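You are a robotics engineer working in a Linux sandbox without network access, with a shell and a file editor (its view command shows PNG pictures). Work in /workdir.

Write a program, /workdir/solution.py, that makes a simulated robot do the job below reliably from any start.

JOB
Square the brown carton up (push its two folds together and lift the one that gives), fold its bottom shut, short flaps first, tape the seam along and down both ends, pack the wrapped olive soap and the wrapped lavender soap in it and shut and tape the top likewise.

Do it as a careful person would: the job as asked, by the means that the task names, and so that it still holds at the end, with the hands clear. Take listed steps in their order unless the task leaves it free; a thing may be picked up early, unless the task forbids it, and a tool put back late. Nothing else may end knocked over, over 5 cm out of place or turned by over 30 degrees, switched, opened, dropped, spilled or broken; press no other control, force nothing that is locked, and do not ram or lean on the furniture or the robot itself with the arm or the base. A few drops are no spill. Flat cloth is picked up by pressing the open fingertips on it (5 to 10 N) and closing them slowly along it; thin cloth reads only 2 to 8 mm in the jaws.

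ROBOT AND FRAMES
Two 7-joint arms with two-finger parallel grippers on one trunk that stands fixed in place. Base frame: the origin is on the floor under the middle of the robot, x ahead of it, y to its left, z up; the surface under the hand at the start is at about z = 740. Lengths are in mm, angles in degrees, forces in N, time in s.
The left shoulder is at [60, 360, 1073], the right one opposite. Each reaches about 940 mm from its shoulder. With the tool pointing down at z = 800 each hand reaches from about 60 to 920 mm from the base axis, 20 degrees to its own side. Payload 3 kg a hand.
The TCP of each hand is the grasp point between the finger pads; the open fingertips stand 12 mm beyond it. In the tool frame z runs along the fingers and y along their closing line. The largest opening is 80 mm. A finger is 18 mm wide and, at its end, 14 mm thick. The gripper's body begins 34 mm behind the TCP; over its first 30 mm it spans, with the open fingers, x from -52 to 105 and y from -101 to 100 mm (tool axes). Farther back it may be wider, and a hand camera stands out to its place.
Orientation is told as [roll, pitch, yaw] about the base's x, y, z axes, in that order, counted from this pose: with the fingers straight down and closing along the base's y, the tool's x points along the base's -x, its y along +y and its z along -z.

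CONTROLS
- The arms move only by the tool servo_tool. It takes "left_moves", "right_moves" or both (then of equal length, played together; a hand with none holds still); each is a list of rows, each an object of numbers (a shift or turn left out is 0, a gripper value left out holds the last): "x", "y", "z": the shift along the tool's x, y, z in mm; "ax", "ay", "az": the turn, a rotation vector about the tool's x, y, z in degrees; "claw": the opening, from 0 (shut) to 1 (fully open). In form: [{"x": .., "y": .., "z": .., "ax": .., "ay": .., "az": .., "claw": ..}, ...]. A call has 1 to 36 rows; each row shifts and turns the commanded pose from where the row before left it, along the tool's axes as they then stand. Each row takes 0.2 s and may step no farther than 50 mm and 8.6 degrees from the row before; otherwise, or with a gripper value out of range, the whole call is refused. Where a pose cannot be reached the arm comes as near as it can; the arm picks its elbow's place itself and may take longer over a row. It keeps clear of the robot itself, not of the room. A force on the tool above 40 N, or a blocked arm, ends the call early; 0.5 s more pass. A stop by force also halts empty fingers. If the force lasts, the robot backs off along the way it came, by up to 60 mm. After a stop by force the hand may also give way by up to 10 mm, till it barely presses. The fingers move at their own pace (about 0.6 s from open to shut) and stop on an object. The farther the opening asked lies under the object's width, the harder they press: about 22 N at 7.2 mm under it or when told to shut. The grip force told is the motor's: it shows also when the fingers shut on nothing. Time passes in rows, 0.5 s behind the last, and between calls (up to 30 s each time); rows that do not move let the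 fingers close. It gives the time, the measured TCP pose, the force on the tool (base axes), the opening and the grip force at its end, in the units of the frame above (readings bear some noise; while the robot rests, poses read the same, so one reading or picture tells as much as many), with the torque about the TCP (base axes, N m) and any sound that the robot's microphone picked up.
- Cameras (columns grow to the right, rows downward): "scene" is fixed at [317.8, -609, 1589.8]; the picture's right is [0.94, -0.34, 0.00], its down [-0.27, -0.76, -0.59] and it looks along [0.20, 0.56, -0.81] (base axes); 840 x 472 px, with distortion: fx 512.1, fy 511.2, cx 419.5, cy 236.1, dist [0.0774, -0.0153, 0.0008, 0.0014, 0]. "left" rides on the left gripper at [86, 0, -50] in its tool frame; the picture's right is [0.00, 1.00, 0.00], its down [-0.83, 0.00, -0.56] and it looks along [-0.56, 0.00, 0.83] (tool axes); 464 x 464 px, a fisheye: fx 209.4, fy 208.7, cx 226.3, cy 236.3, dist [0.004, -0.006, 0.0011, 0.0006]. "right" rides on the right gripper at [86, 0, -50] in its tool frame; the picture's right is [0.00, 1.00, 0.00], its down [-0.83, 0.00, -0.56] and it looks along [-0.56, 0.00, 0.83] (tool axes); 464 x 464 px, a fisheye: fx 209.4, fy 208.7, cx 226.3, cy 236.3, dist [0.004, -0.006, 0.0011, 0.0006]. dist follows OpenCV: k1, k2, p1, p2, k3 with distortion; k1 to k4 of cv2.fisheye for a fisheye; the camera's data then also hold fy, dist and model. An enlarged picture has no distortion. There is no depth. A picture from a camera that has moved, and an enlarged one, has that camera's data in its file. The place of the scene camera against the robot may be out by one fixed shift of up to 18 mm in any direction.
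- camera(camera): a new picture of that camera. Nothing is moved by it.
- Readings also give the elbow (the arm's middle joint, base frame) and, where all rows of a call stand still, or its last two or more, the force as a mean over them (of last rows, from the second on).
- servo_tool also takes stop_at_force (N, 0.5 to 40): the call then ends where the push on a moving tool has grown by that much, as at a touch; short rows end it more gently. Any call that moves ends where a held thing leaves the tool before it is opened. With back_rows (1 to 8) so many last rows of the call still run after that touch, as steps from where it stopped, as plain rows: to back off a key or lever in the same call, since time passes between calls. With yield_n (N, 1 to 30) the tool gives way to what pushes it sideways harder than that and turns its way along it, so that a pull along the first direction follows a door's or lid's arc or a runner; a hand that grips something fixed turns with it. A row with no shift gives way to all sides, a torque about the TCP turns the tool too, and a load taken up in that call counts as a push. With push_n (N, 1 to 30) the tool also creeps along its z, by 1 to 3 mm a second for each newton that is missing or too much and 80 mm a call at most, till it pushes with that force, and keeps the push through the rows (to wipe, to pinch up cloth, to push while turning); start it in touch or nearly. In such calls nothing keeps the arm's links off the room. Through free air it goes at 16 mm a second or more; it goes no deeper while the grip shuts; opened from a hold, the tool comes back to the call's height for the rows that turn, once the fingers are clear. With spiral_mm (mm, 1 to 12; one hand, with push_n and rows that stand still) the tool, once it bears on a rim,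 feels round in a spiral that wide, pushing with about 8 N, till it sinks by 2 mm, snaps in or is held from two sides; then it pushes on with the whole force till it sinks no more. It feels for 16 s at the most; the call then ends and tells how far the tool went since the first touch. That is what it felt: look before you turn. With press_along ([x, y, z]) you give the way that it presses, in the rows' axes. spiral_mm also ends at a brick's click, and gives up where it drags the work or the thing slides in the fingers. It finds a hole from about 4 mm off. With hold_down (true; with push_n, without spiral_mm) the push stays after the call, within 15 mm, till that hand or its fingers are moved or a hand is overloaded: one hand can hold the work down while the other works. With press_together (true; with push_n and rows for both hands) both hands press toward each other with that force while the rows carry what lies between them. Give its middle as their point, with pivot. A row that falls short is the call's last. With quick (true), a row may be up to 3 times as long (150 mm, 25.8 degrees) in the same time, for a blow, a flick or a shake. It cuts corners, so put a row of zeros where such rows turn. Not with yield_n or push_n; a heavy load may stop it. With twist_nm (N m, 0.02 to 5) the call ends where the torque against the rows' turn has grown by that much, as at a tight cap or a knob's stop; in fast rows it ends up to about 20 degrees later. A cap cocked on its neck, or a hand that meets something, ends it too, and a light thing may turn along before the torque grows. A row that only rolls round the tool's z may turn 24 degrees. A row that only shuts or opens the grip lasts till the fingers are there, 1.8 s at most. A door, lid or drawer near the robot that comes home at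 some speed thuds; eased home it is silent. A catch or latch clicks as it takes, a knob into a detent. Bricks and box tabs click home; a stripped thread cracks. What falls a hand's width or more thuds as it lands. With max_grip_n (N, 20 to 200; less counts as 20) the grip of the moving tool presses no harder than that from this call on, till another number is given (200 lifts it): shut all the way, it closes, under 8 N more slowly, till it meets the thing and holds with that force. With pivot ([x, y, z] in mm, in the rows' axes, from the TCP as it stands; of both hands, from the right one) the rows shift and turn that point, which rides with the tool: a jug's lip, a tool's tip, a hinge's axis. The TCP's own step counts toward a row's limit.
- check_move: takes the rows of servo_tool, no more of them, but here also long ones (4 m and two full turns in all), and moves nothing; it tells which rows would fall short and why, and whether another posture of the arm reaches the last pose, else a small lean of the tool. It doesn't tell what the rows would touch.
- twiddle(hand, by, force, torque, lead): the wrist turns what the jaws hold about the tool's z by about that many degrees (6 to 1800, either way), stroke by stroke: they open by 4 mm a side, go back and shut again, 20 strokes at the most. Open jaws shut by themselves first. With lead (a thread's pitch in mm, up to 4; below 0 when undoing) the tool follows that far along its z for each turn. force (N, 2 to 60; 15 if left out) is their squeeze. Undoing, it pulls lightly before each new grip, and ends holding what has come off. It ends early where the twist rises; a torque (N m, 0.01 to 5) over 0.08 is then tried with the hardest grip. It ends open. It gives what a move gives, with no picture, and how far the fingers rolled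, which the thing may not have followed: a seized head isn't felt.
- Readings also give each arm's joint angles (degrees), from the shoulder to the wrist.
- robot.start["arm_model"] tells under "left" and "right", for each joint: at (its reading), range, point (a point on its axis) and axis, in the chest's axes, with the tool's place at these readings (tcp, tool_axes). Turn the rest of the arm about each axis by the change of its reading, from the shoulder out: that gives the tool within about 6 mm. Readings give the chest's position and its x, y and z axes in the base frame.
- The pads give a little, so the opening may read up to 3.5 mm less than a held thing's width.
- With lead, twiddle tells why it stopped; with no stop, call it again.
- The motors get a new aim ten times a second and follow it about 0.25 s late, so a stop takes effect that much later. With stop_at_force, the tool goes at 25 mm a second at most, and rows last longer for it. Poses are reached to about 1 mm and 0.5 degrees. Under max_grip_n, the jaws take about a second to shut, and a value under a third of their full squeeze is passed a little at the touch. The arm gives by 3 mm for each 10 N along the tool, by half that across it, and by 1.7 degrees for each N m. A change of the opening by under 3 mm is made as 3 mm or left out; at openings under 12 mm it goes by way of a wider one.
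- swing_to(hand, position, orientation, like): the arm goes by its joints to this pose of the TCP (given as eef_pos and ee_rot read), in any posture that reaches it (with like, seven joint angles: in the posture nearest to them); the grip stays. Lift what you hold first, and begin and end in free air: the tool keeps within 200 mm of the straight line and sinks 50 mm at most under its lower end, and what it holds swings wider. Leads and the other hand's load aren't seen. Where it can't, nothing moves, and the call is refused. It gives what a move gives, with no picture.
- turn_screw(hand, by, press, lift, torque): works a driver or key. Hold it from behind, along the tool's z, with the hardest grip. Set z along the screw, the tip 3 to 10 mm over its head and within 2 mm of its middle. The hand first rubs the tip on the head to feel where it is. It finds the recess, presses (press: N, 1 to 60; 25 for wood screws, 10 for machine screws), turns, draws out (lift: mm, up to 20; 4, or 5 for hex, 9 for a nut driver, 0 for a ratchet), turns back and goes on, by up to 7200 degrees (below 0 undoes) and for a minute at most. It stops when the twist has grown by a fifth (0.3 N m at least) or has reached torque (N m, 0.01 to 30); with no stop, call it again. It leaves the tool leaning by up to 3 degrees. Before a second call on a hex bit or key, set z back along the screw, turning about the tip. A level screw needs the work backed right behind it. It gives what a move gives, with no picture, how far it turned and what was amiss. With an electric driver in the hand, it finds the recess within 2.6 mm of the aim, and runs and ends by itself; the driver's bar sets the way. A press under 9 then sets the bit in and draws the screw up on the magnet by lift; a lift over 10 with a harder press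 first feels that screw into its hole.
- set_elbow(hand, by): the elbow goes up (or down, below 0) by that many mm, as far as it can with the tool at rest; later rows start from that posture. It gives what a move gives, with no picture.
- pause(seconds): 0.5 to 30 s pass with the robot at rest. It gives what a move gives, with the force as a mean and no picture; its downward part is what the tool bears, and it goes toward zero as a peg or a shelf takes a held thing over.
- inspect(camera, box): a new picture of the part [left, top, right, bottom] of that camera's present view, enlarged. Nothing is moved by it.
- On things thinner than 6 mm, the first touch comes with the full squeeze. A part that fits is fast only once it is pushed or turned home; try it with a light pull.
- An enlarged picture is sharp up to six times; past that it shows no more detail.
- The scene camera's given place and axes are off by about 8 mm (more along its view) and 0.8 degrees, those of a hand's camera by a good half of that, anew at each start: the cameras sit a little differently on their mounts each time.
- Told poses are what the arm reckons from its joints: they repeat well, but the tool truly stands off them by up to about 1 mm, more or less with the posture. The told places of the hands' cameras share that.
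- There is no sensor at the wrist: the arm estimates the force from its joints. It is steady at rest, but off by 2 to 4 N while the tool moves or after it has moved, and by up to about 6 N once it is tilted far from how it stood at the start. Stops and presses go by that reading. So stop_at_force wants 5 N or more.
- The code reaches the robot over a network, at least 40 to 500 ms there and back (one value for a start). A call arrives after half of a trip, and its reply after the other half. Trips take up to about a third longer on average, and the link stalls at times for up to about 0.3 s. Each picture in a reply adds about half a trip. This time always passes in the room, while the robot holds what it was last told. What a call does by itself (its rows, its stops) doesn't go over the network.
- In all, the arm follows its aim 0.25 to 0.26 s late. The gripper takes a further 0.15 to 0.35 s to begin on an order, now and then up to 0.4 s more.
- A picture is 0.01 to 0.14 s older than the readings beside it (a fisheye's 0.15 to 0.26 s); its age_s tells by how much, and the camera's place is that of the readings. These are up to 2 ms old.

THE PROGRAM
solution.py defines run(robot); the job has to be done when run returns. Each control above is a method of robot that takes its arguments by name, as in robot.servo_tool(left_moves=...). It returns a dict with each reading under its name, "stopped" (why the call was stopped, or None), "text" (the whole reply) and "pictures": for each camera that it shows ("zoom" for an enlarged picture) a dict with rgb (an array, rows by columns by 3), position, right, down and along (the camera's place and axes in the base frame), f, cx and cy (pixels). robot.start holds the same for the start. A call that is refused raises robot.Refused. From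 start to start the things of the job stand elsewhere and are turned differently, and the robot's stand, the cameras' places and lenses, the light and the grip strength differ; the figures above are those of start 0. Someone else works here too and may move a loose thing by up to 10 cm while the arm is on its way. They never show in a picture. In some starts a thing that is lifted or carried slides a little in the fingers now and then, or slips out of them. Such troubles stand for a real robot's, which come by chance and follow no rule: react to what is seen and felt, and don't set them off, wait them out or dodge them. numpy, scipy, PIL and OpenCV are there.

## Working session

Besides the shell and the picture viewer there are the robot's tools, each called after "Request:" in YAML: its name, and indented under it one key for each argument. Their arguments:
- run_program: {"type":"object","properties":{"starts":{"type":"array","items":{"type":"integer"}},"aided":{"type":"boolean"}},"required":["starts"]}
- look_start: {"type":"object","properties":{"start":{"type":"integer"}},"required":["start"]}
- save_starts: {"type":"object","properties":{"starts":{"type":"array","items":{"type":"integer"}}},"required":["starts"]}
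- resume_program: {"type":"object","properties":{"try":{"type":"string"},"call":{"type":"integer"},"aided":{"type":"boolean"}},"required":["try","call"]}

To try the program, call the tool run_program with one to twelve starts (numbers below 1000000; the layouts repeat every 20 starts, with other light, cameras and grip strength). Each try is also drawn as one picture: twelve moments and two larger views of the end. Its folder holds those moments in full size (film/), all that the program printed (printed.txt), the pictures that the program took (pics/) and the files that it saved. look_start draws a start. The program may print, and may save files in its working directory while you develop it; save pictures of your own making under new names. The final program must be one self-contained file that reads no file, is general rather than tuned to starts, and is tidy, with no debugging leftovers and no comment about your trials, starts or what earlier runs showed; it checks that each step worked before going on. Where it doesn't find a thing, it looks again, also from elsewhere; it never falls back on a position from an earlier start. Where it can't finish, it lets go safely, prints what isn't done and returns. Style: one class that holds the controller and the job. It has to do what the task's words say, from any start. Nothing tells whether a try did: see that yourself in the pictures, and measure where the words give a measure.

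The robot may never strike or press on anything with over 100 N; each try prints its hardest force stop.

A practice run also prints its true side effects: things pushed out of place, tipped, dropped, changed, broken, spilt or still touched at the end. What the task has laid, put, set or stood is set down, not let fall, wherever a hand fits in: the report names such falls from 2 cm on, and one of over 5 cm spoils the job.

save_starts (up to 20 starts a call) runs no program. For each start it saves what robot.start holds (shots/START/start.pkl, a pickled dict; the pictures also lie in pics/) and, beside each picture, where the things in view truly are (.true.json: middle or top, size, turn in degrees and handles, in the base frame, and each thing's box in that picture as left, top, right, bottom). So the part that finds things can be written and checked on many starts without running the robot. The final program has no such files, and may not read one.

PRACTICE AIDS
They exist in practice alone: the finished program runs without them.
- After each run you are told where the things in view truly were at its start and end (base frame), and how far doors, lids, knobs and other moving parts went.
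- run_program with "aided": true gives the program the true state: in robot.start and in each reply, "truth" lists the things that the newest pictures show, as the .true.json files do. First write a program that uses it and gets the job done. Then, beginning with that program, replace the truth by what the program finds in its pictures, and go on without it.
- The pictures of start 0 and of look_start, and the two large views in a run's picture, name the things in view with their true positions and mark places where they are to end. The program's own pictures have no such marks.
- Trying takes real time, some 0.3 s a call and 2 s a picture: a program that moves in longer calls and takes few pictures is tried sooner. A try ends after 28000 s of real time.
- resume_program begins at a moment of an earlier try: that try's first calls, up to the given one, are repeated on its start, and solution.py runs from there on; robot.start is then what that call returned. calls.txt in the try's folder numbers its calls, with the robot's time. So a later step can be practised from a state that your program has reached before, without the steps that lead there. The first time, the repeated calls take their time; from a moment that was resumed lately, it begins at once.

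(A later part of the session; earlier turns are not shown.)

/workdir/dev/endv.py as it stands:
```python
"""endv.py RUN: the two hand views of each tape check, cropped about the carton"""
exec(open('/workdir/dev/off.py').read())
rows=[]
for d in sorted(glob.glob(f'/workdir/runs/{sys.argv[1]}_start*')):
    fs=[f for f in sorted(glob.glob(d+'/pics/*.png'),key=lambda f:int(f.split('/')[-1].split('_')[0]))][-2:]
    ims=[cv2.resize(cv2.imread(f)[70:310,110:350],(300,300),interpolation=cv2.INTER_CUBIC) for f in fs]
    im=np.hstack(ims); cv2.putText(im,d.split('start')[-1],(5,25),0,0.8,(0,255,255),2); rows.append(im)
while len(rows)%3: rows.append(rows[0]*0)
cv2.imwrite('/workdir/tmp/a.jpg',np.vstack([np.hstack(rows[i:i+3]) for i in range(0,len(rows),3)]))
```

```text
The carton is packed and taped shut.

start 159: the program ran to its end; ended at 781 s after 379 calls; force stops 0; side effects: none; picture: runs/082_start159/film.png
truly, at the start (base frame, mm): brown carton middle [343.0, -5.0, 742.0], turned -92.0 degrees; wrapped olive soap middle [578.0, 201.0, 760.0], turned 100.0 degrees; brown carton inside top [298.0, -4.0, 818.0], turned -92.0 degrees; wrapped lavender soap middle [444.0, 174.0, 760.0], turned -167.0 degrees; leaflet middle [829.0, -21.0, 873.0], turned -75.0 degrees; brown carton back top flap middle [426.0, -159.0, 751.0], turned to 0.0 degrees (shut 90.0, open 0.0); brown carton front top flap middle [432.0, -9.0, 742.0], turned to 0.0 degrees (shut 90.0, open 0.0); brown carton right top flap middle [420.0, -194.0, 744.0], turned to -0.0 degrees (shut 90.0, open 0.0); brown carton left top flap middle [429.0, 26.0, 748.0], turned to 0.0 degrees (shut 90.0, open 0.0); brown carton back wall middle [337.0, -155.0, 751.0], turned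 to 178.0 degrees (shut 90.0, open 0.0); brown carton right wall middle [335.0, -190.0, 744.0], turned to 2.0 degrees (shut 90.0, open 0.0); brown carton left wall middle [344.0, 30.0, 748.0], turned to 2.0 degrees (shut 90.0, open 0.0)
truly, at the end (base frame, mm): brown carton middle [488.0, 105.0, 792.0], turned -170.0 degrees; brown carton right top flap middle [399.0, 169.0, 839.0], turned to 90.0 degrees (shut 90.0, open 0.0); brown carton left top flap middle [545.0, 191.0, 839.0], turned to 90.0 degrees (shut 90.0, open 0.0); brown carton front top flap middle [482.0, 143.0, 843.0], turned to 90.3 degrees (shut 90.0, open 0.0); brown carton right wall middle [362.0, 161.0, 792.0], turned to 87.4 degrees (shut 90.0, open 0.0); brown carton left wall middle [582.0, 199.0, 792.0], turned to 87.4 degrees (shut 90.0, open 0.0); brown carton back top flap middle [462.0, 217.0, 843.0], turned to 90.3 degrees (shut 90.0, open 0.0); brown carton back wall middle [456.0, 255.0, 792.0], turned to 92.6 degrees (shut 90.0, open 0.0)
truly, parts that move: brown carton back top flap turns from 90 (shut) to 0 (open) degrees: 0 at the start, -83.1 to 90.3 on the way, 90.3 at the end; brown carton front top flap turns from 90 (shut) to 0 (open) degrees: 0 at the start, -82.3 to 90.3 on the way, 90.3 at the end; brown carton right top flap turns from 90 (shut) to 0 (open) degrees: -0 at the start, -0 to 168.8 on the way, 90 at the end; brown carton left top flap turns from 90 (shut) to 0 (open) degrees: 0 at the start, 0 to 167.1 on the way, 90 at the end; brown carton back wall turns from 90 (shut) to 0 (open) degrees: 178 at the start, 45.3 to 178 on the way, 92.6 at the end; brown carton right wall turns from 90 (shut) to 0 (open) degrees: 2 at the start, 2 to 134.7 on the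 way, 87.4 at the end; brown carton left wall turns from 90 (shut) to 0 (open) degrees: 2 at the start, 2 to 134.7 on the way, 87.4 at the end; brown carton right bottom flap turns from 90 (shut) to 0 (open) degrees: -0 at the start, -0 to 165.2 on the way, 89.7 at the end
The carton is packed and taped shut.

start 160: the program ran to its end; ended at 766 s after 403 calls; force stops 1, the hardest at 40 N; side effects: none; picture: runs/082_start160/film.png
truly, at the start (base frame, mm): brown carton middle [425.0, -111.0, 742.0], turned -85.0 degrees; wrapped olive soap middle [424.0, 80.0, 760.0], turned 91.0 degrees; brown carton inside top [381.0, -115.0, 818.0], turned -85.0 degrees; wrapped lavender soap middle [569.0, 51.0, 760.0], turned -17.0 degrees; brown carton back top flap middle [528.0, -252.0, 751.0], turned to 0.0 degrees (shut 90.0, open 0.0); brown carton right top flap middle [527.0, -287.0, 744.0], turned to -0.0 degrees (shut 90.0, open 0.0); brown carton back wall middle [439.0, -260.0, 751.0], turned to 178.0 degrees (shut 90.0, open 0.0); brown carton right wall middle [442.0, -295.0, 744.0], turned to 2.0 degrees (shut 90.0, open 0.0); brown carton back bottom flap middle [351.0, -268.0, 751.0], turned to 0.0 degrees (shut 90.0, open 0.0); brown carton right bottom flap middle [358.0, -303.0, 744.0], turned to -0.0 degrees (shut 90.0, open 0.0); brown carton front top flap middle [514.0, -102.0, 742.0], turned to 0.0 degrees (shut 90.0, open 0.0); brown carton left top flap middle [507.0, -68.0, 748.0], turned to 0.0 degrees (shut 90.0, open 0.0); brown carton left wall middle [422.0, -76.0, 748.0], turned to 2.0 degrees (shut 90.0, open 0.0); brown carton front bottom flap middle [337.0, -119.0, 742.0], turned to 0.0 degrees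 (shut 90.0, open 0.0); brown carton left bottom flap middle [338.0, -83.0, 748.0], turned to 0.0 degrees (shut 90.0, open 0.0); red tape gun middle [539.0, -586.0, 769.0], turned 10.0 degrees
truly, at the end (base frame, mm): brown carton middle [572.0, 31.0, 792.0], turned -175.0 degrees; brown carton left top flap middle [637.0, 112.0, 839.0], turned to 90.0 degrees (shut 90.0, open 0.0); brown carton right top flap middle [490.0, 102.0, 839.0], turned to 90.0 degrees (shut 90.0, open 0.0); brown carton back top flap middle [558.0, 145.0, 843.0], turned to 90.3 degrees (shut 90.0, open 0.0); brown carton left wall middle [675.0, 116.0, 792.0], turned to 88.1 degrees (shut 90.0, open 0.0); brown carton front top flap middle [569.0, 69.0, 843.0], turned to 90.3 degrees (shut 90.0, open 0.0); brown carton right wall middle [452.0, 98.0, 792.0], turned to 88.1 degrees (shut 90.0, open 0.0); brown carton back wall middle [555.0, 183.0, 792.0], turned to 91.9 degrees (shut 90.0, open 0.0)
truly, parts that move: brown carton back top flap turns from 90 (shut) to 0 (open) degrees: 0 at the start, -82.5 to 90.3 on the way, 90.3 at the end; brown carton right top flap turns from 90 (shut) to 0 (open) degrees: -0 at the start, -0 to 166.6 on the way, 90 at the end; brown carton back wall turns from 90 (shut) to 0 (open) degrees: 178 at the start, 45.1 to 178 on the way, 91.9 at the end; brown carton right wall turns from 90 (shut) to 0 (open) degrees: 2 at the start, 2 to 134.9 on the way, 88.1 at the end; brown carton back bottom flap turns from 90 (shut) to 0 (open) degrees: 0 at the start, -80.9 to 90.3 on the way, 90 at the end; brown carton right bottom flap turns from 90 (shut) to 0 (open) degrees: -0 at the start, -0 to 168.8 on the way, 89.7 at the end; brown carton front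 top flap turns from 90 (shut) to 0 (open) degrees: 0 at the start, -80.9 to 90.3 on the way, 90.3 at the end; brown carton left top flap turns from 90 (shut) to 0 (open) degrees: 0 at the start, 0 to 167.3 on the way, 90 at the end
The carton is packed and taped shut.

start 161: the program ran to its end; ended at 766 s after 400 calls; force stops 0; side effects: none; picture: runs/082_start161/film.png
truly, at the start (base frame, mm): brown carton middle [647.0, -207.0, 742.0], turned 110.0 degrees; wrapped olive soap middle [586.0, 151.0, 760.0], turned 123.0 degrees; brown carton inside top [689.0, -192.0, 818.0], turned 110.0 degrees; wrapped lavender soap middle [733.0, 171.0, 760.0], turned 41.0 degrees; brown carton left top flap middle [579.0, -269.0, 748.0], turned to 0.0 degrees (shut 90.0, open 0.0); brown carton front top flap middle [564.0, -238.0, 742.0], turned to 0.0 degrees (shut 90.0, open 0.0); brown carton left wall middle [659.0, -240.0, 748.0], turned to 2.0 degrees (shut 90.0, open 0.0); brown carton right wall middle [584.0, -33.0, 744.0], turned to 2.0 degrees (shut 90.0, open 0.0); brown carton back wall middle [596.0, -66.0, 751.0], turned to 178.0 degrees (shut 90.0, open 0.0); brown carton left bottom flap middle [739.0, -212.0, 748.0], turned to 0.0 degrees (shut 90.0, open 0.0); brown carton right top flap middle [504.0, -62.0, 744.0], turned to -0.0 degrees (shut 90.0, open 0.0); brown carton back bottom flap middle [680.0, -36.0, 751.0], turned to 0.0 degrees (shut 90.0, open 0.0); brown carton front bottom flap middle [731.0, -177.0, 742.0], turned to 0.0 degrees (shut 90.0, open 0.0); brown carton back top flap middle [513.0, -97.0, 751.0], turned to 0.0 degrees (shut 90.0, open 0.0); red tape gun middle [689.0, -536.0, 769.0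], turned 10.0 degrees; leaflet middle [990.0, -234.0, 873.0], turned -91.0 degrees
truly, at the end (base frame, mm): brown carton middle [577.0, 30.0, 792.0], turned -175.0 degrees; brown carton right top flap middle [494.0, 100.0, 839.0], turned to 90.0 degrees (shut 90.0, open 0.0); brown carton left top flap middle [641.0, 112.0, 839.0], turned to 90.0 degrees (shut 90.0, open 0.0); brown carton front top flap middle [573.0, 68.0, 843.0], turned to 90.3 degrees (shut 90.0, open 0.0); brown carton back top flap middle [562.0, 145.0, 843.0], turned to 90.3 degrees (shut 90.0, open 0.0); brown carton left wall middle [679.0, 117.0, 792.0], turned to 88.4 degrees (shut 90.0, open 0.0); brown carton right wall middle [456.0, 96.0, 792.0], turned to 88.4 degrees (shut 90.0, open 0.0); brown carton back wall middle [558.0, 183.0, 792.0], turned to 91.6 degrees (shut 90.0, open 0.0)
truly, parts that move: brown carton left top flap turns from 90 (shut) to 0 (open) degrees: 0 at the start, 0 to 165.7 on the way, 90 at the end; brown carton front top flap turns from 90 (shut) to 0 (open) degrees: 0 at the start, -80.9 to 90.3 on the way, 90.3 at the end; brown carton left wall turns from 90 (shut) to 0 (open) degrees: 2 at the start, 2 to 135 on the way, 88.4 at the end; brown carton right wall turns from 90 (shut) to 0 (open) degrees: 2 at the start, 2 to 135 on the way, 88.4 at the end; brown carton back wall turns from 90 (shut) to 0 (open) degrees: 178 at the start, 45 to 178 on the way, 91.6 at the end; brown carton left bottom flap turns from 90 (shut) to 0 (open) degrees: 0 at the start, 0 to 169.1 on the way, 89.7 at the end; brown carton right top flap turns from 90 (shut) to 0 (open) degrees: -0 at the start, -0 to 164.6 on the way, 90 at the end; brown carton back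 bottom flap turns from 90 (shut) to 0 (open) degrees: 0 at the start, -80.7 to 90.3 on the way, 90 at the end
The carton is packed and taped shut.

start 170: the program ran to its end; ended at 911 s after 405 calls; force stops 0; side effects: none; picture: runs/082_start170/film.png
truly, at the start (base frame, mm): brown carton middle [629.0, -208.0, 742.0], turned -24.0 degrees; wrapped olive soap middle [597.0, 107.0, 760.0], turned -73.0 degrees; brown carton inside top [611.0, -249.0, 818.0], turned -24.0 degrees; wrapped lavender soap middle [708.0, 37.0, 760.0], turned -80.0 degrees; brown carton left bottom flap middle [563.0, -272.0, 748.0], turned to 0.0 degrees (shut 90.0, open 0.0); brown carton front bottom flap middle [593.0, -289.0, 742.0], turned to 0.0 degrees (shut 90.0, open 0.0); brown carton back bottom flap middle [730.0, -350.0, 751.0], turned to 0.0 degrees (shut 90.0, open 0.0); brown carton left wall middle [597.0, -194.0, 748.0], turned to 2.0 degrees (shut 90.0, open 0.0); red tape gun middle [689.0, -636.0, 769.0], turned 10.0 degrees; brown carton back wall middle [766.0, -269.0, 751.0], turned to 178.0 degrees (shut 90.0, open 0.0); brown carton left top flap middle [631.0, -116.0, 748.0], turned to 0.0 degrees (shut 90.0, open 0.0); brown carton front top flap middle [665.0, -127.0, 742.0], turned to 0.0 degrees (shut 90.0, open 0.0); brown carton back top flap middle [802.0, -188.0, 751.0], turned to 0.0 degrees (shut 90.0, open 0.0)
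truly, at the end (base frame, mm): brown carton middle [581.0, 33.0, 792.0], turned -175.0 degrees; brown carton left top flap middle [645.0, 114.0, 839.0], turned to 90.0 degrees (shut 90.0, open 0.0); brown carton right top flap middle [498.0, 104.0, 839.0], turned to 90.0 degrees (shut 90.0, open 0.0); brown carton left wall middle [683.0, 119.0, 792.0], turned to 87.4 degrees (shut 90.0, open 0.0); brown carton front top flap middle [578.0, 71.0, 843.0], turned to 90.3 degrees (shut 90.0, open 0.0); brown carton right wall middle [460.0, 99.0, 792.0], turned to 87.4 degrees (shut 90.0, open 0.0); brown carton back top flap middle [565.0, 147.0, 843.0], turned to 90.3 degrees (shut 90.0, open 0.0); brown carton back wall middle [562.0, 185.0, 792.0], turned to 92.6 degrees (shut 90.0, open 0.0)
truly, parts that move: brown carton left bottom flap turns from 90 (shut) to 0 (open) degrees: 0 at the start, 0 to 165.7 on the way, 89.7 at the end; brown carton front bottom flap turns from 90 (shut) to 0 (open) degrees: 0 at the start, -82.5 to 90.3 on the way, 90 at the end; brown carton back bottom flap turns from 90 (shut) to 0 (open) degrees: 0 at the start, -82.2 to 90.3 on the way, 90 at the end; brown carton left wall turns from 90 (shut) to 0 (open) degrees: 2 at the start, 2 to 135 on the way, 87.4 at the end; brown carton back wall turns from 90 (shut) to 0 (open) degrees: 178 at the start, 45 to 178 on the way, 92.6 at the end; brown carton left top flap turns from 90 (shut) to 0 (open) degrees: 0 at the start, 0 to 168.4 on the way, 90 at the end; brown carton front top flap turns from 90 (shut) to 0 (open) degrees: 0 at the start, -81.9 to 90.3 on the way, 90.3 at the end; brown carton back top flap turns from 90 (shut) to 0 (open) degrees: 0 at the start, -83.9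 to 90.3 on the way, 90.3 at the end
The carton is packed and taped shut.

start 178: the program ran to its end; ended at 761 s after 405 calls; force stops 0; side effects: none; picture: runs/082_start178/film.png
truly, at the start (base frame, mm): brown carton middle [592.0, -258.0, 742.0], turned -82.0 degrees; wrapped olive soap middle [493.0, 34.0, 760.0], turned -84.0 degrees; brown carton inside top [548.0, -264.0, 818.0], turned -82.0 degrees; wrapped lavender soap middle [698.0, 42.0, 760.0], turned 47.0 degrees; brown carton back bottom flap middle [524.0, -419.0, 751.0], turned to 0.0 degrees (shut 90.0, open 0.0); brown carton back wall middle [612.0, -407.0, 751.0], turned to 178.0 degrees (shut 90.0, open 0.0); brown carton front bottom flap middle [504.0, -270.0, 742.0], turned to 0.0 degrees (shut 90.0, open 0.0); brown carton left bottom flap middle [503.0, -235.0, 748.0], turned to 0.0 degrees (shut 90.0, open 0.0); brown carton back top flap middle [700.0, -395.0, 751.0], turned to 0.0 degrees (shut 90.0, open 0.0); brown carton left wall middle [588.0, -224.0, 748.0], turned to 2.0 degrees (shut 90.0, open 0.0); red tape gun middle [639.0, -636.0, 769.0], turned 10.0 degrees; brown carton front top flap middle [680.0, -247.0, 742.0], turned to 0.0 degrees (shut 90.0, open 0.0); brown carton left top flap middle [672.0, -212.0, 748.0], turned to 0.0 degrees (shut 90.0, open 0.0); leaflet middle [896.0, -297.0, 873.0], turned -92.0 degrees
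truly, at the end (base frame, mm): brown carton middle [572.0, 33.0, 792.0], turned -174.0 degrees; brown carton right top flap middle [488.0, 103.0, 839.0], turned to 90.0 degrees (shut 90.0, open 0.0); brown carton left top flap middle [635.0, 115.0, 839.0], turned to 90.0 degrees (shut 90.0, open 0.0); brown carton front top flap middle [568.0, 71.0, 843.0], turned to 90.3 degrees (shut 90.0, open 0.0); brown carton back top flap middle [556.0, 147.0, 843.0], turned to 90.3 degrees (shut 90.0, open 0.0); brown carton left wall middle [673.0, 120.0, 792.0], turned to 88.2 degrees (shut 90.0, open 0.0); brown carton right wall middle [450.0, 98.0, 792.0], turned to 88.2 degrees (shut 90.0, open 0.0); brown carton back wall middle [552.0, 185.0, 792.0], turned to 91.8 degrees (shut 90.0, open 0.0)
truly, parts that move: brown carton back bottom flap turns from 90 (shut) to 0 (open) degrees: 0 at the start, -82.2 to 90.3 on the way, 90 at the end; brown carton back wall turns from 90 (shut) to 0 (open) degrees: 178 at the start, 45.1 to 178 on the way, 91.8 at the end; brown carton front bottom flap turns from 90 (shut) to 0 (open) degrees: 0 at the start, -82.2 to 90.3 on the way, 90 at the end; brown carton left bottom flap turns from 90 (shut) to 0 (open) degrees: 0 at the start, 0 to 166.9 on the way, 89.7 at the end; brown carton back top flap turns from 90 (shut) to 0 (open) degrees: 0 at the start, -82.9 to 90.3 on the way, 90.3 at the end; brown carton left wall turns from 90 (shut) to 0 (open) degrees: 2 at the start, 2 to 134.9 on the way, 88.2 at the end; brown carton front top flap turns from 90 (shut) to 0 (open) degrees: 0 at the start, -81.4 to 90.3 on the way, 90.3 at the end; brown carton left top flap turns from 90 (shut) to 0 (open) degrees: 0 at the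 start, 0 to 167.1 on the way, 90 at the end
The carton is packed and taped shut.
```

```bash
cd /workdir && cmp solution.py tmp/final_082.py && python3 dev/endv.py 082 && python3 - <<'E'
import cv2,glob
im=cv2.imread('/workdir/tmp/a.jpg'); cv2.imwrite('/workdir/tmp/a.jpg',cv2.resize(im,None,fx=0.75,fy=0.75,interpolation=cv2.INTER_AREA))
f=cv2.imread('/workdir/runs/082_start157/film.png'); cv2.imwrite('/workdir/tmp/b.jpg',f)
E
OMP_NUM_THREADS=1 python3 dev/reg.py src new 082_start152 | cut -c1-70 | sed -n 4,10p
```

```text
152 126 917.0 [544.5 108.6   7.3   0.9  -0.1   0.   12.4] 0.9
152 138 917.0 [544.5 108.2  10.  -39.4 -37.5   0.    1. ] 0.87
152 151 917.0 [544.2 108.6  10.9 -39.5 -36.9  90.    1.1] 0.94
152 162 917.0 [534.  176.1  12.   38.1 -25.6  90.    3.3] 0.95
152 171 917.0 [533.3 175.5  12.3  37.2 -24.6  90.    3.3] 0.95
152 183 917.0 [560.9 107.8   7.1  37.1 -24.4  90.    2.8] 0.91
152 195 917.0 [558.9 108.    7.5  53.6  45.9  90.    4.9] 0.93
```

View /workdir/tmp/a.jpg

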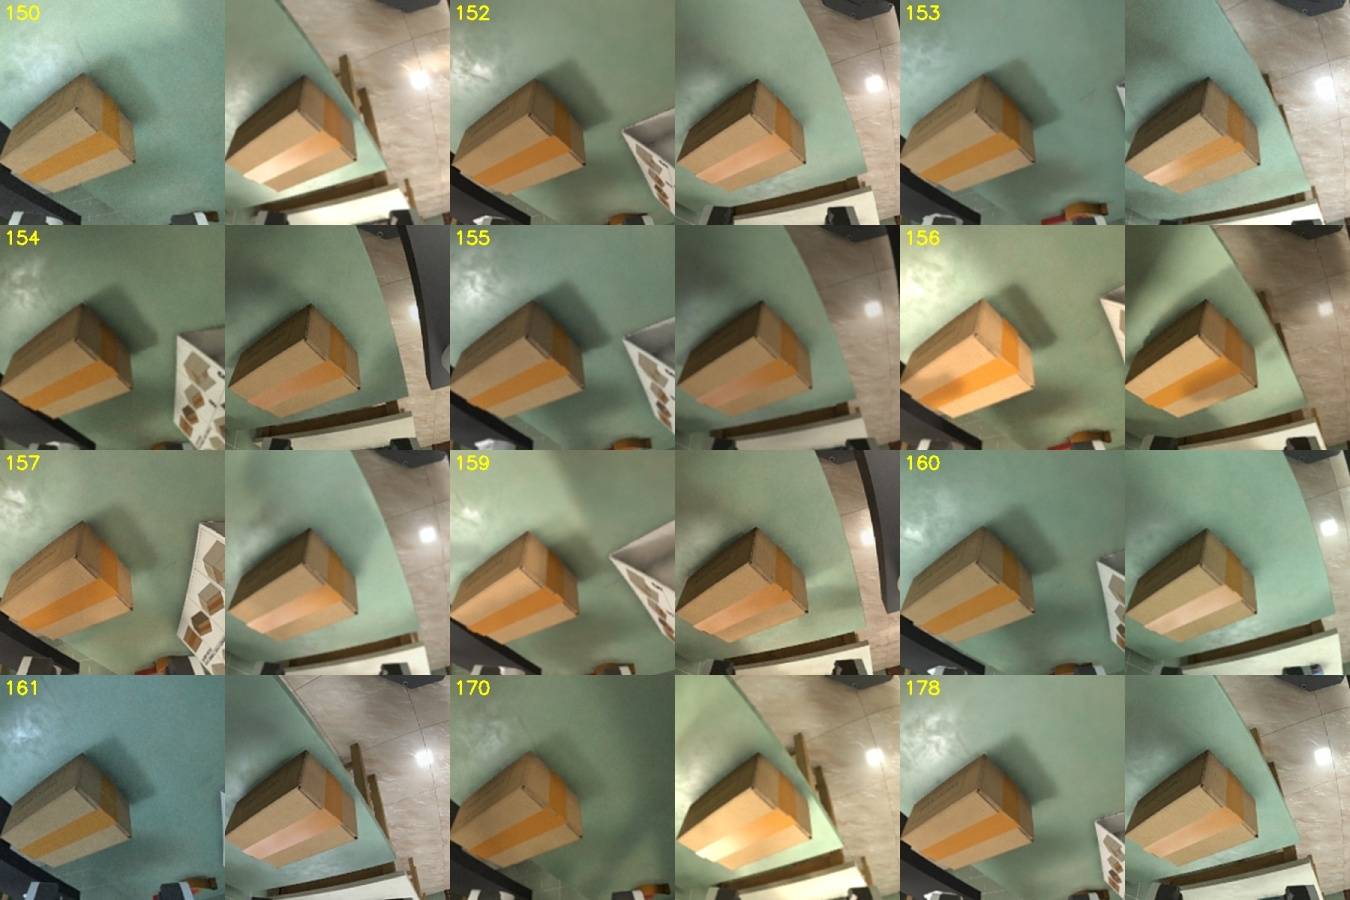

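View /workdir/tmp/b.jpg

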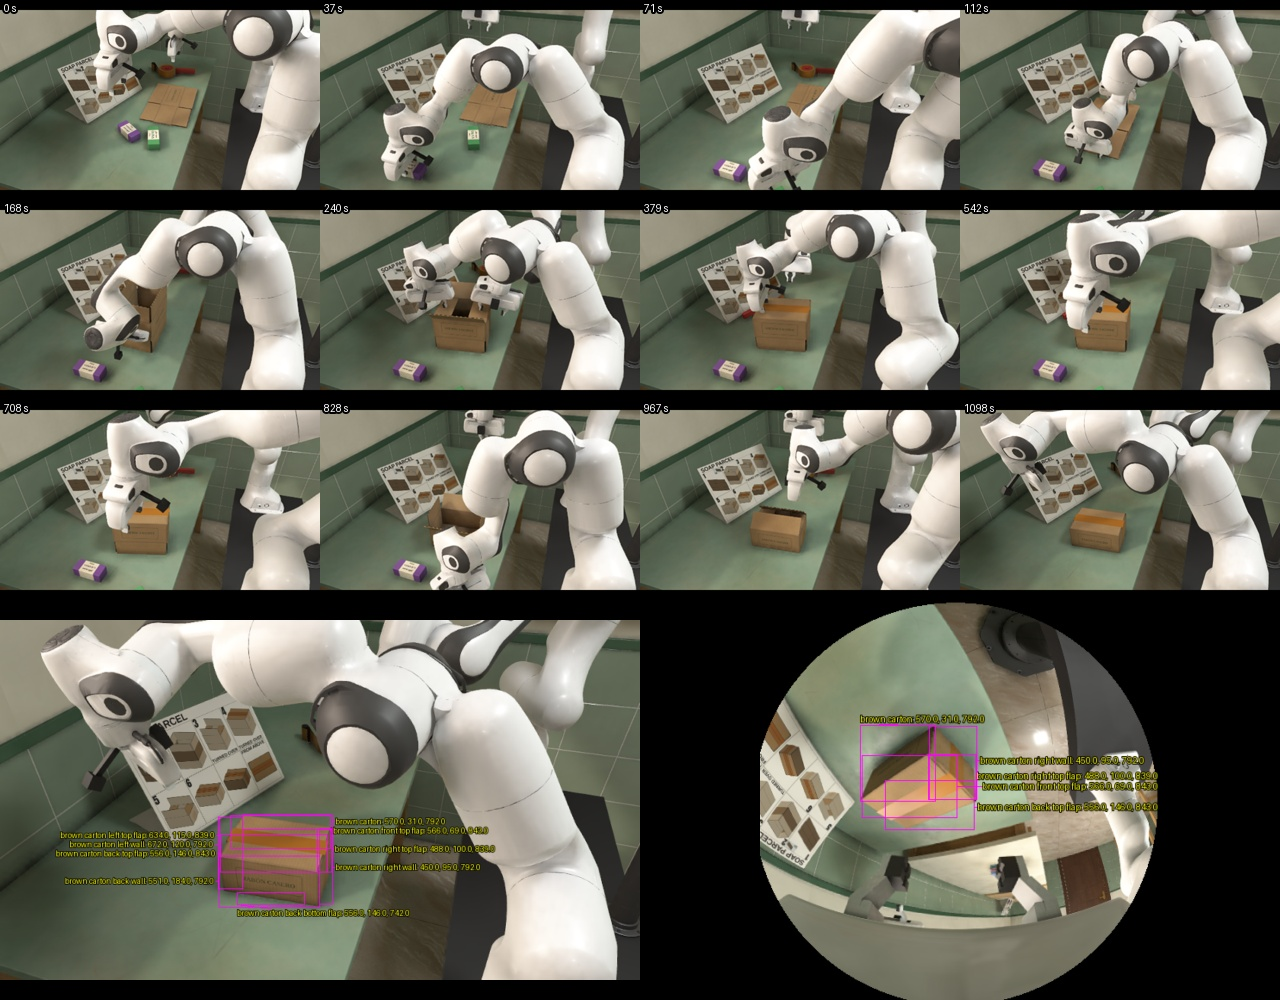

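Request:
run_program:
  starts: [163,164,165,166,167,168,169,171,174,179,182,188]

```text
start 163: the program ran to its end; ended at 841 s after 380 calls; force stops 0; side effects: none; picture: runs/083_start163/film.png
truly, at the start (base frame, mm): brown carton middle [635.0, -75.0, 742.0], turned -90.0 degrees; wrapped olive soap middle [596.0, 251.0, 760.0], turned 125.0 degrees; brown carton inside top [590.0, -75.0, 818.0], turned -90.0 degrees; wrapped lavender soap middle [749.0, 149.0, 760.0], turned -112.0 degrees; brown carton back wall middle [635.0, -225.0, 751.0], turned to 178.0 degrees (shut 90.0, open 0.0); brown carton right wall middle [635.0, -260.0, 744.0], turned to 2.0 degrees (shut 90.0, open 0.0); brown carton back bottom flap middle [546.0, -225.0, 751.0], turned to 0.0 degrees (shut 90.0, open 0.0); brown carton right bottom flap middle [550.0, -260.0, 744.0], turned to -0.0 degrees (shut 90.0, open 0.0); brown carton back top flap middle [724.0, -225.0, 751.0], turned to 0.0 degrees (shut 90.0, open 0.0); brown carton right top flap middle [720.0, -260.0, 744.0], turned to -0.0 degrees (shut 90.0, open 0.0); red tape gun middle [689.0, -486.0, 769.0], turned 10.0 degrees; brown carton left bottom flap middle [550.0, -40.0, 748.0], turned to 0.0 degrees (shut 90.0, open 0.0); brown carton front bottom flap middle [546.0, -75.0, 742.0], turned to 0.0 degrees (shut 90.0, open 0.0); brown carton front top flap middle [724.0, -75.0, 742.0], turned to 0.0 degrees (shut 90.0, open 0.0); brown carton left wall middle [635.0, -40.0, 748.0], turned to 2.0 degrees (shut 90.0, open 0.0); brown carton left top flap middle [720.0, -40.0, 748.0], turned to 0.0 degrees (shut 90.0, open 0.0)
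truly, at the end (base frame, mm): brown carton middle [582.0, 33.0, 792.0], turned -176.0 degrees; brown carton left top flap middle [646.0, 114.0, 839.0], turned to 90.0 degrees (shut 90.0, open 0.0); brown carton right top flap middle [499.0, 105.0, 839.0], turned to 90.0 degrees (shut 90.0, open 0.0); brown carton back top flap middle [566.0, 148.0, 843.0], turned to 90.3 degrees (shut 90.0, open 0.0); brown carton left wall middle [684.0, 118.0, 792.0], turned to 87.4 degrees (shut 90.0, open 0.0); brown carton front top flap middle [579.0, 71.0, 843.0], turned to 90.3 degrees (shut 90.0, open 0.0); brown carton right wall middle [461.0, 101.0, 792.0], turned to 87.4 degrees (shut 90.0, open 0.0); brown carton back wall middle [563.0, 186.0, 792.0], turned to 92.6 degrees (shut 90.0, open 0.0)
truly, parts that move: brown carton back wall turns from 90 (shut) to 0 (open) degrees: 178 at the start, 45 to 178 on the way, 92.6 at the end; brown carton right wall turns from 90 (shut) to 0 (open) degrees: 2 at the start, 2 to 135 on the way, 87.4 at the end; brown carton back bottom flap turns from 90 (shut) to 0 (open) degrees: 0 at the start, -82.3 to 90.3 on the way, 90 at the end; brown carton right bottom flap turns from 90 (shut) to 0 (open) degrees: -0 at the start, -0 to 168.9 on the way, 89.7 at the end; brown carton back top flap turns from 90 (shut) to 0 (open) degrees: 0 at the start, -82.1 to 90.3 on the way, 90.3 at the end; brown carton right top flap turns from 90 (shut) to 0 (open) degrees: -0 at the start, -0 to 167 on the way, 90 at the end; brown carton left bottom flap turns from 90 (shut) to 0 (open) degrees: 0 at the start, 0 to 166.3 on the way, 89.7 at the end; brown carton front bottom flap turns from 90 (shut) to 0 (open) degrees: 0 at the start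, -83.2 to 90.3 on the way, 90 at the end
The carton is packed and taped shut.

start 164: the program ran to its end; ended at 818 s after 407 calls; force stops 0; side effects: none; picture: runs/083_start164/film.png
truly, at the start (base frame, mm): brown carton middle [674.0, -240.0, 742.0], turned -96.0 degrees; wrapped olive soap middle [557.0, 168.0, 760.0], turned -151.0 degrees; brown carton inside top [630.0, -235.0, 818.0], turned -96.0 degrees; wrapped lavender soap middle [591.0, 14.0, 760.0], turned 161.0 degrees; brown carton back bottom flap middle [570.0, -380.0, 751.0], turned to 0.0 degrees (shut 90.0, open 0.0); brown carton right bottom flap middle [570.0, -415.0, 744.0], turned to -0.0 degrees (shut 90.0, open 0.0); brown carton back wall middle [658.0, -389.0, 751.0], turned to 178.0 degrees (shut 90.0, open 0.0); brown carton right wall middle [654.0, -424.0, 744.0], turned to 2.0 degrees (shut 90.0, open 0.0); brown carton front bottom flap middle [586.0, -231.0, 742.0], turned to 0.0 degrees (shut 90.0, open 0.0); brown carton left bottom flap middle [594.0, -196.0, 748.0], turned to 0.0 degrees (shut 90.0, open 0.0); brown carton back top flap middle [747.0, -399.0, 751.0], turned to 0.0 degrees (shut 90.0, open 0.0); brown carton left wall middle [678.0, -205.0, 748.0], turned to 2.0 degrees (shut 90.0, open 0.0); brown carton front top flap middle [763.0, -250.0, 742.0], turned to 0.0 degrees (shut 90.0, open 0.0); brown carton left top flap middle [763.0, -215.0, 748.0], turned to 0.0 degrees (shut 90.0, open 0.0); red tape gun middle [639.0, -636.0, 769.0], turned 10.0 degrees
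truly, at the end (base frame, mm): brown carton middle [574.0, 35.0, 792.0], turned -176.0 degrees; brown carton left top flap middle [639.0, 115.0, 839.0], turned to 90.0 degrees (shut 90.0, open 0.0); brown carton right top flap middle [492.0, 107.0, 839.0], turned to 90.0 degrees (shut 90.0, open 0.0); brown carton front top flap middle [571.0, 73.0, 843.0], turned to 90.3 degrees (shut 90.0, open 0.0); brown carton left wall middle [677.0, 119.0, 792.0], turned to 87.4 degrees (shut 90.0, open 0.0); brown carton back top flap middle [559.0, 149.0, 843.0], turned to 90.3 degrees (shut 90.0, open 0.0); brown carton right wall middle [454.0, 103.0, 792.0], turned to 87.4 degrees (shut 90.0, open 0.0); brown carton back wall middle [556.0, 187.0, 792.0], turned to 92.6 degrees (shut 90.0, open 0.0)
truly, parts that move: brown carton back bottom flap turns from 90 (shut) to 0 (open) degrees: 0 at the start, -80.7 to 90.3 on the way, 90 at the end; brown carton right bottom flap turns from 90 (shut) to 0 (open) degrees: -0 at the start, -0 to 169.1 on the way, 89.7 at the end; brown carton back wall turns from 90 (shut) to 0 (open) degrees: 178 at the start, 45.2 to 178 on the way, 92.6 at the end; brown carton right wall turns from 90 (shut) to 0 (open) degrees: 2 at the start, 2 to 134.8 on the way, 87.4 at the end; brown carton front bottom flap turns from 90 (shut) to 0 (open) degrees: 0 at the start, -83.1 to 90.3 on the way, 90 at the end; brown carton left bottom flap turns from 90 (shut) to 0 (open) degrees: 0 at the start, 0 to 168 on the way, 89.7 at the end; brown carton back top flap turns from 90 (shut) to 0 (open) degrees: 0 at the start, -82.2 to 90.3 on the way, 90.3 at the end; brown carton left wall turns from 90 (shut) to 0 (open) degrees: 2 at the start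, 2 to 134.8 on the way, 87.4 at the end
The carton is packed and taped shut.

start 165: the program ran to its end; ended at 850 s after 426 calls; force stops 0; side effects: none; picture: runs/083_start165/film.png
truly, at the start (base frame, mm): brown carton middle [481.0, 44.0, 742.0], turned -103.0 degrees; wrapped olive soap middle [489.0, 226.0, 760.0], turned 164.0 degrees; brown carton inside top [438.0, 54.0, 818.0], turned -103.0 degrees; wrapped lavender soap middle [676.0, 146.0, 760.0], turned 125.0 degrees; brown carton back top flap middle [535.0, -121.0, 751.0], turned to 0.0 degrees (shut 90.0, open 0.0); leaflet middle [939.0, -96.0, 873.0], turned -93.0 degrees; brown carton right top flap middle [524.0, -155.0, 744.0], turned to -0.0 degrees (shut 90.0, open 0.0); brown carton front top flap middle [568.0, 25.0, 742.0], turned to 0.0 degrees (shut 90.0, open 0.0); brown carton left top flap middle [572.0, 60.0, 748.0], turned to 0.0 degrees (shut 90.0, open 0.0); brown carton back wall middle [449.0, -102.0, 751.0], turned to 178.0 degrees (shut 90.0, open 0.0); brown carton right wall middle [441.0, -137.0, 744.0], turned to 2.0 degrees (shut 90.0, open 0.0); brown carton left bottom flap middle [406.0, 97.0, 748.0], turned to 0.0 degrees (shut 90.0, open 0.0); brown carton left wall middle [489.0, 78.0, 748.0], turned to 2.0 degrees (shut 90.0, open 0.0); brown carton front bottom flap middle [394.0, 63.0, 742.0], turned to 0.0 degrees (shut 90.0, open 0.0); brown carton back bottom flap middle [362.0, -83.0, 751.0], turned to 0.0 degrees (shut 90.0, open 0.0); brown carton right bottom flap middle [358.0, -118.0, 744.0], turned to -0.0 degrees (shut 90.0, open 0.0)
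truly, at the end (base frame, mm): brown carton middle [569.0, 30.0, 792.0], turned -175.0 degrees; brown carton left top flap middle [632.0, 112.0, 839.0], turned to 90.0 degrees (shut 90.0, open 0.0); brown carton right top flap middle [486.0, 101.0, 839.0], turned to 90.0 degrees (shut 90.0, open 0.0); brown carton back top flap middle [553.0, 145.0, 843.0], turned to 90.3 degrees (shut 90.0, open 0.0); brown carton left wall middle [670.0, 117.0, 792.0], turned to 87.8 degrees (shut 90.0, open 0.0); brown carton front top flap middle [565.0, 68.0, 843.0], turned to 90.3 degrees (shut 90.0, open 0.0); brown carton right wall middle [448.0, 96.0, 792.0], turned to 87.8 degrees (shut 90.0, open 0.0); brown carton back wall middle [549.0, 183.0, 792.0], turned to 92.2 degrees (shut 90.0, open 0.0); brown carton front bottom flap middle [565.0, 68.0, 742.0], turned to 90.0 degrees (shut 90.0, open 0.0); leaflet middle [939.0, -96.0, 873.0], turned -93.0 degrees
truly, parts that move: brown carton back top flap turns from 90 (shut) to 0 (open) degrees: 0 at the start, -82.8 to 90.3 on the way, 90.3 at the end; brown carton right top flap turns from 90 (shut) to 0 (open) degrees: -0 at the start, -0 to 168.9 on the way, 90 at the end; brown carton front top flap turns from 90 (shut) to 0 (open) degrees: 0 at the start, -81.8 to 90.3 on the way, 90.3 at the end; brown carton left top flap turns from 90 (shut) to 0 (open) degrees: 0 at the start, 0 to 166.6 on the way, 90 at the end; brown carton back wall turns from 90 (shut) to 0 (open) degrees: 178 at the start, 45.2 to 178 on the way, 92.2 at the end; brown carton right wall turns from 90 (shut) to 0 (open) degrees: 2 at the start, 2 to 134.8 on the way, 87.8 at the end; brown carton left bottom flap turns from 90 (shut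) to 0 (open) degrees: 0 at the start, 0 to 169.5 on the way, 89.7 at the end; brown carton left wall turns from 90 (shut) to 0 (open) degrees: 2 at the start, 2 to 134.8 on the way, 87.8 at the end
Trying again, as the gun has slid in the fingers.
Trying again, as the right hand does not get through.
The carton is packed and taped shut.

start 166: the program ran to its end; ended at 740 s after 380 calls; force stops 0; side effects: none; picture: runs/083_start166/film.png
truly, at the start (base frame, mm): wrapped olive soap middle [513.0, 224.0, 760.0], turned -121.0 degrees; brown carton inside top [604.0, -23.0, 818.0], turned -90.0 degrees; wrapped lavender soap middle [751.0, 187.0, 760.0], turned 110.0 degrees; brown carton back wall middle [649.0, -173.0, 751.0], turned to 178.0 degrees (shut 90.0, open 0.0); brown carton right wall middle [649.0, -208.0, 744.0], turned to 2.0 degrees (shut 90.0, open 0.0); brown carton back top flap middle [738.0, -173.0, 751.0], turned to 0.0 degrees (shut 90.0, open 0.0); brown carton right top flap middle [734.0, -208.0, 744.0], turned to -0.0 degrees (shut 90.0, open 0.0); brown carton back bottom flap middle [560.0, -173.0, 751.0], turned to 0.0 degrees (shut 90.0, open 0.0); brown carton right bottom flap middle [564.0, -208.0, 744.0], turned to -0.0 degrees (shut 90.0, open 0.0); brown carton front top flap middle [738.0, -23.0, 742.0], turned to 0.0 degrees (shut 90.0, open 0.0); brown carton front bottom flap middle [560.0, -23.0, 742.0], turned to 0.0 degrees (shut 90.0, open 0.0); brown carton left wall middle [649.0, 12.0, 748.0], turned to 2.0 degrees (shut 90.0, open 0.0); brown carton left top flap middle [734.0, 12.0, 748.0], turned to 0.0 degrees (shut 90.0, open 0.0); brown carton left bottom flap middle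 [564.0, 12.0, 748.0], turned to 0.0 degrees (shut 90.0, open 0.0); red tape gun middle [689.0, -486.0, 769.0], turned 10.0 degrees; leaflet middle [1037.0, -146.0, 873.0], turned -74.0 degrees
truly, at the end (base frame, mm): brown carton middle [580.0, 32.0, 792.0], turned -175.0 degrees; brown carton right top flap middle [497.0, 102.0, 839.0], turned to 90.0 degrees (shut 90.0, open 0.0); brown carton left top flap middle [644.0, 115.0, 839.0], turned to 90.0 degrees (shut 90.0, open 0.0); brown carton front top flap middle [576.0, 70.0, 843.0], turned to 90.3 degrees (shut 90.0, open 0.0); brown carton right wall middle [459.0, 98.0, 792.0], turned to 88.5 degrees (shut 90.0, open 0.0); brown carton back top flap middle [565.0, 147.0, 843.0], turned to 90.3 degrees (shut 90.0, open 0.0); brown carton left wall middle [682.0, 119.0, 792.0], turned to 88.5 degrees (shut 90.0, open 0.0); brown carton back wall middle [562.0, 185.0, 792.0], turned to 91.5 degrees (shut 90.0, open 0.0); brown carton front bottom flap middle [576.0, 70.0, 742.0], turned to 90.0 degrees (shut 90.0, open 0.0)
truly, parts that move: brown carton back wall turns from 90 (shut) to 0 (open) degrees: 178 at the start, 45.1 to 178 on the way, 91.5 at the end; brown carton right wall turns from 90 (shut) to 0 (open) degrees: 2 at the start, 2 to 134.9 on the way, 88.5 at the end; brown carton back top flap turns from 90 (shut) to 0 (open) degrees: 0 at the start, -81.6 to 90.3 on the way, 90.3 at the end; brown carton right top flap turns from 90 (shut) to 0 (open) degrees: -0 at the start, -0 to 163.9 on the way, 90 at the end; brown carton back bottom flap turns from 90 (shut) to 0 (open) degrees: 0 at the start, -81.5 to 90.3 on the way, 90 at the end; brown carton right bottom flap turns from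 90 (shut) to 0 (open) degrees: -0 at the start, -0 to 168.8 on the way, 89.7 at the end; brown carton front top flap turns from 90 (shut) to 0 (open) degrees: 0 at the start, -80.3 to 90.3 on the way, 90.3 at the end; brown carton front bottom flap turns from 90 (shut) to 0 (open) degrees: 0 at the start, -83.1 to 90.3 on the way, 90 at the end
The carton is packed and taped shut.

start 167: the program ran to its end; ended at 957 s after 402 calls; force stops 0; side effects: none; picture: runs/083_start167/film.png
truly, at the start (base frame, mm): brown carton middle [588.0, -140.0, 742.0], turned -61.0 degrees; wrapped olive soap middle [393.0, 98.0, 760.0], turned -108.0 degrees; brown carton inside top [549.0, -161.0, 818.0], turned -61.0 degrees; wrapped lavender soap middle [564.0, 72.0, 760.0], turned -34.0 degrees; brown carton back bottom flap middle [583.0, -314.0, 751.0], turned to 0.0 degrees (shut 90.0, open 0.0); brown carton front bottom flap middle [510.0, -183.0, 742.0], turned to 0.0 degrees (shut 90.0, open 0.0); brown carton left bottom flap middle [497.0, -150.0, 748.0], turned to 0.0 degrees (shut 90.0, open 0.0); brown carton back wall middle [661.0, -271.0, 751.0], turned to 178.0 degrees (shut 90.0, open 0.0); brown carton left wall middle [571.0, -109.0, 748.0], turned to 2.0 degrees (shut 90.0, open 0.0); brown carton back top flap middle [738.0, -227.0, 751.0], turned to 0.0 degrees (shut 90.0, open 0.0); red tape gun middle [539.0, -586.0, 769.0], turned 10.0 degrees; brown carton left top flap middle [645.0, -68.0, 748.0], turned to 0.0 degrees (shut 90.0, open 0.0); brown carton front top flap middle [665.0, -96.0, 742.0], turned to 0.0 degrees (shut 90.0, open 0.0)
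truly, at the end (base frame, mm): brown carton middle [576.0, 35.0, 792.0], turned -175.0 degrees; brown carton right top flap middle [492.0, 106.0, 839.0], turned to 90.0 degrees (shut 90.0, open 0.0); brown carton left top flap middle [639.0, 116.0, 839.0], turned to 90.0 degrees (shut 90.0, open 0.0); brown carton front top flap middle [572.0, 73.0, 843.0], turned to 90.3 degrees (shut 90.0, open 0.0); brown carton left wall middle [677.0, 121.0, 792.0], turned to 87.4 degrees (shut 90.0, open 0.0); brown carton back top flap middle [559.0, 149.0, 843.0], turned to 90.3 degrees (shut 90.0, open 0.0); brown carton right wall middle [454.0, 101.0, 792.0], turned to 87.4 degrees (shut 90.0, open 0.0); brown carton back wall middle [556.0, 187.0, 792.0], turned to 92.6 degrees (shut 90.0, open 0.0); leaflet middle [900.0, -110.0, 873.0], turned -81.0 degrees
truly, parts that move: brown carton back bottom flap turns from 90 (shut) to 0 (open) degrees: 0 at the start, -83.6 to 90.3 on the way, 90 at the end; brown carton front bottom flap turns from 90 (shut) to 0 (open) degrees: 0 at the start, -81.6 to 90.3 on the way, 90 at the end; brown carton left bottom flap turns from 90 (shut) to 0 (open) degrees: 0 at the start, 0 to 166 on the way, 89.7 at the end; brown carton back wall turns from 90 (shut) to 0 (open) degrees: 178 at the start, 45.2 to 178 on the way, 92.6 at the end; brown carton left wall turns from 90 (shut) to 0 (open) degrees: 2 at the start, 2 to 134.8 on the way, 87.4 at the end; brown carton back top flap turns from 90 (shut) to 0 (open) degrees: 0 at the start, -83 to 90.3 on the way, 90.3 at the end; brown carton left top flap turns from 90 (shut) to 0 (open) degrees: 0 at the start, 0 to 169.1 on the way, 90 at the end; brown carton front top flap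 turns from 90 (shut) to 0 (open) degrees: 0 at the start, -81.6 to 90.3 on the way, 90.3 at the end
The carton is packed and taped shut.

start 168: the program ran to its end; ended at 895 s after 403 calls; force stops 0; side effects: none; picture: runs/083_start168/film.png
truly, at the start (base frame, mm): brown carton middle [482.0, -224.0, 742.0], turned -104.0 degrees; wrapped olive soap middle [336.0, 56.0, 760.0], turned -75.0 degrees; brown carton inside top [438.0, -214.0, 818.0], turned -104.0 degrees; wrapped lavender soap middle [468.0, 101.0, 760.0], turned -117.0 degrees; brown carton back wall middle [446.0, -370.0, 751.0], turned to 178.0 degrees (shut 90.0, open 0.0); brown carton back bottom flap middle [360.0, -349.0, 751.0], turned to 0.0 degrees (shut 90.0, open 0.0); brown carton back top flap middle [533.0, -391.0, 751.0], turned to 0.0 degrees (shut 90.0, open 0.0); brown carton front bottom flap middle [395.0, -203.0, 742.0], turned to 0.0 degrees (shut 90.0, open 0.0); brown carton left wall middle [490.0, -190.0, 748.0], turned to 2.0 degrees (shut 90.0, open 0.0); brown carton left bottom flap middle [408.0, -170.0, 748.0], turned to 0.0 degrees (shut 90.0, open 0.0); brown carton front top flap middle [568.0, -245.0, 742.0], turned to 0.0 degrees (shut 90.0, open 0.0); brown carton left top flap middle [573.0, -210.0, 748.0], turned to 0.0 degrees (shut 90.0, open 0.0); red tape gun middle [489.0, -636.0, 769.0], turned 10.0 degrees; leaflet middle [794.0, -300.0, 873.0], turned -90.0 degrees
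truly, at the end (base frame, mm): brown carton middle [574.0, 29.0, 792.0], turned -174.0 degrees; brown carton left top flap middle [638.0, 112.0, 839.0], turned to 90.0 degrees (shut 90.0, open 0.0); brown carton right top flap middle [491.0, 98.0, 839.0], turned to 90.0 degrees (shut 90.0, open 0.0); brown carton back top flap middle [559.0, 143.0, 843.0], turned to 90.3 degrees (shut 90.0, open 0.0); brown carton left wall middle [676.0, 117.0, 792.0], turned to 88.8 degrees (shut 90.0, open 0.0); brown carton front top flap middle [570.0, 67.0, 843.0], turned to 90.3 degrees (shut 90.0, open 0.0); brown carton right wall middle [453.0, 93.0, 792.0], turned to 88.8 degrees (shut 90.0, open 0.0); brown carton back wall middle [555.0, 181.0, 792.0], turned to 91.2 degrees (shut 90.0, open 0.0); brown carton back bottom flap middle [559.0, 143.0, 742.0], turned to 90.0 degrees (shut 90.0, open 0.0)
truly, parts that move: brown carton back wall turns from 90 (shut) to 0 (open) degrees: 178 at the start, 45.1 to 178 on the way, 91.2 at the end; brown carton back bottom flap turns from 90 (shut) to 0 (open) degrees: 0 at the start, -82.1 to 90.3 on the way, 90 at the end; brown carton back top flap turns from 90 (shut) to 0 (open) degrees: 0 at the start, -82.3 to 90.3 on the way, 90.3 at the end; brown carton front bottom flap turns from 90 (shut) to 0 (open) degrees: 0 at the start, -83.2 to 90.3 on the way, 90 at the end; brown carton left wall turns from 90 (shut) to 0 (open) degrees: 2 at the start, 2 to 134.9 on the way, 88.8 at the end; brown carton left bottom flap turns from 90 (shut) to 0 (open) degrees: 0 at the start, 0 to 165.9 on the way, 89.7 at the end; brown carton front top flap turns from 90 (shut) to 0 (open) degrees: 0 at the start, -81.1 to 90.3 on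 the way, 90.3 at the end; brown carton left top flap turns from 90 (shut) to 0 (open) degrees: 0 at the start, 0 to 168.8 on the way, 90 at the end
The carton is packed and taped shut.

start 169: the program ran to its end; ended at 850 s after 379 calls; force stops 0; side effects: none; picture: runs/083_start169/film.png
truly, at the start (base frame, mm): wrapped olive soap middle [302.0, 89.0, 760.0], turned 90.0 degrees; brown carton inside top [526.0, 20.0, 818.0], turned -118.0 degrees; wrapped lavender soap middle [476.0, 214.0, 760.0], turned 121.0 degrees; brown carton back top flap middle [574.0, -174.0, 751.0], turned to 0.0 degrees (shut 90.0, open 0.0); brown carton back wall middle [495.0, -133.0, 751.0], turned to 178.0 degrees (shut 90.0, open 0.0); brown carton right top flap middle [554.0, -204.0, 744.0], turned to -0.0 degrees (shut 90.0, open 0.0); brown carton front top flap middle [644.0, -42.0, 742.0], turned to 0.0 degrees (shut 90.0, open 0.0); brown carton right wall middle [479.0, -164.0, 744.0], turned to 2.0 degrees (shut 90.0, open 0.0); brown carton left top flap middle [657.0, -9.0, 748.0], turned to 0.0 degrees (shut 90.0, open 0.0); brown carton left wall middle [582.0, 31.0, 748.0], turned to 2.0 degrees (shut 90.0, open 0.0); leaflet middle [833.0, -187.0, 873.0], turned -101.0 degrees; brown carton back bottom flap middle [417.0, -92.0, 751.0], turned to 0.0 degrees (shut 90.0, open 0.0); brown carton right bottom flap middle [404.0, -124.0, 744.0], turned to -0.0 degrees (shut 90.0, open 0.0); brown carton left bottom flap middle [506.0, 70.0, 748.0], turned to 0.0 degrees (shut 90.0, open 0.0); brown carton front bottom flap middle [487.0, 41.0, 742.0], turned to 0.0 degrees (shut 90.0, open 0.0)
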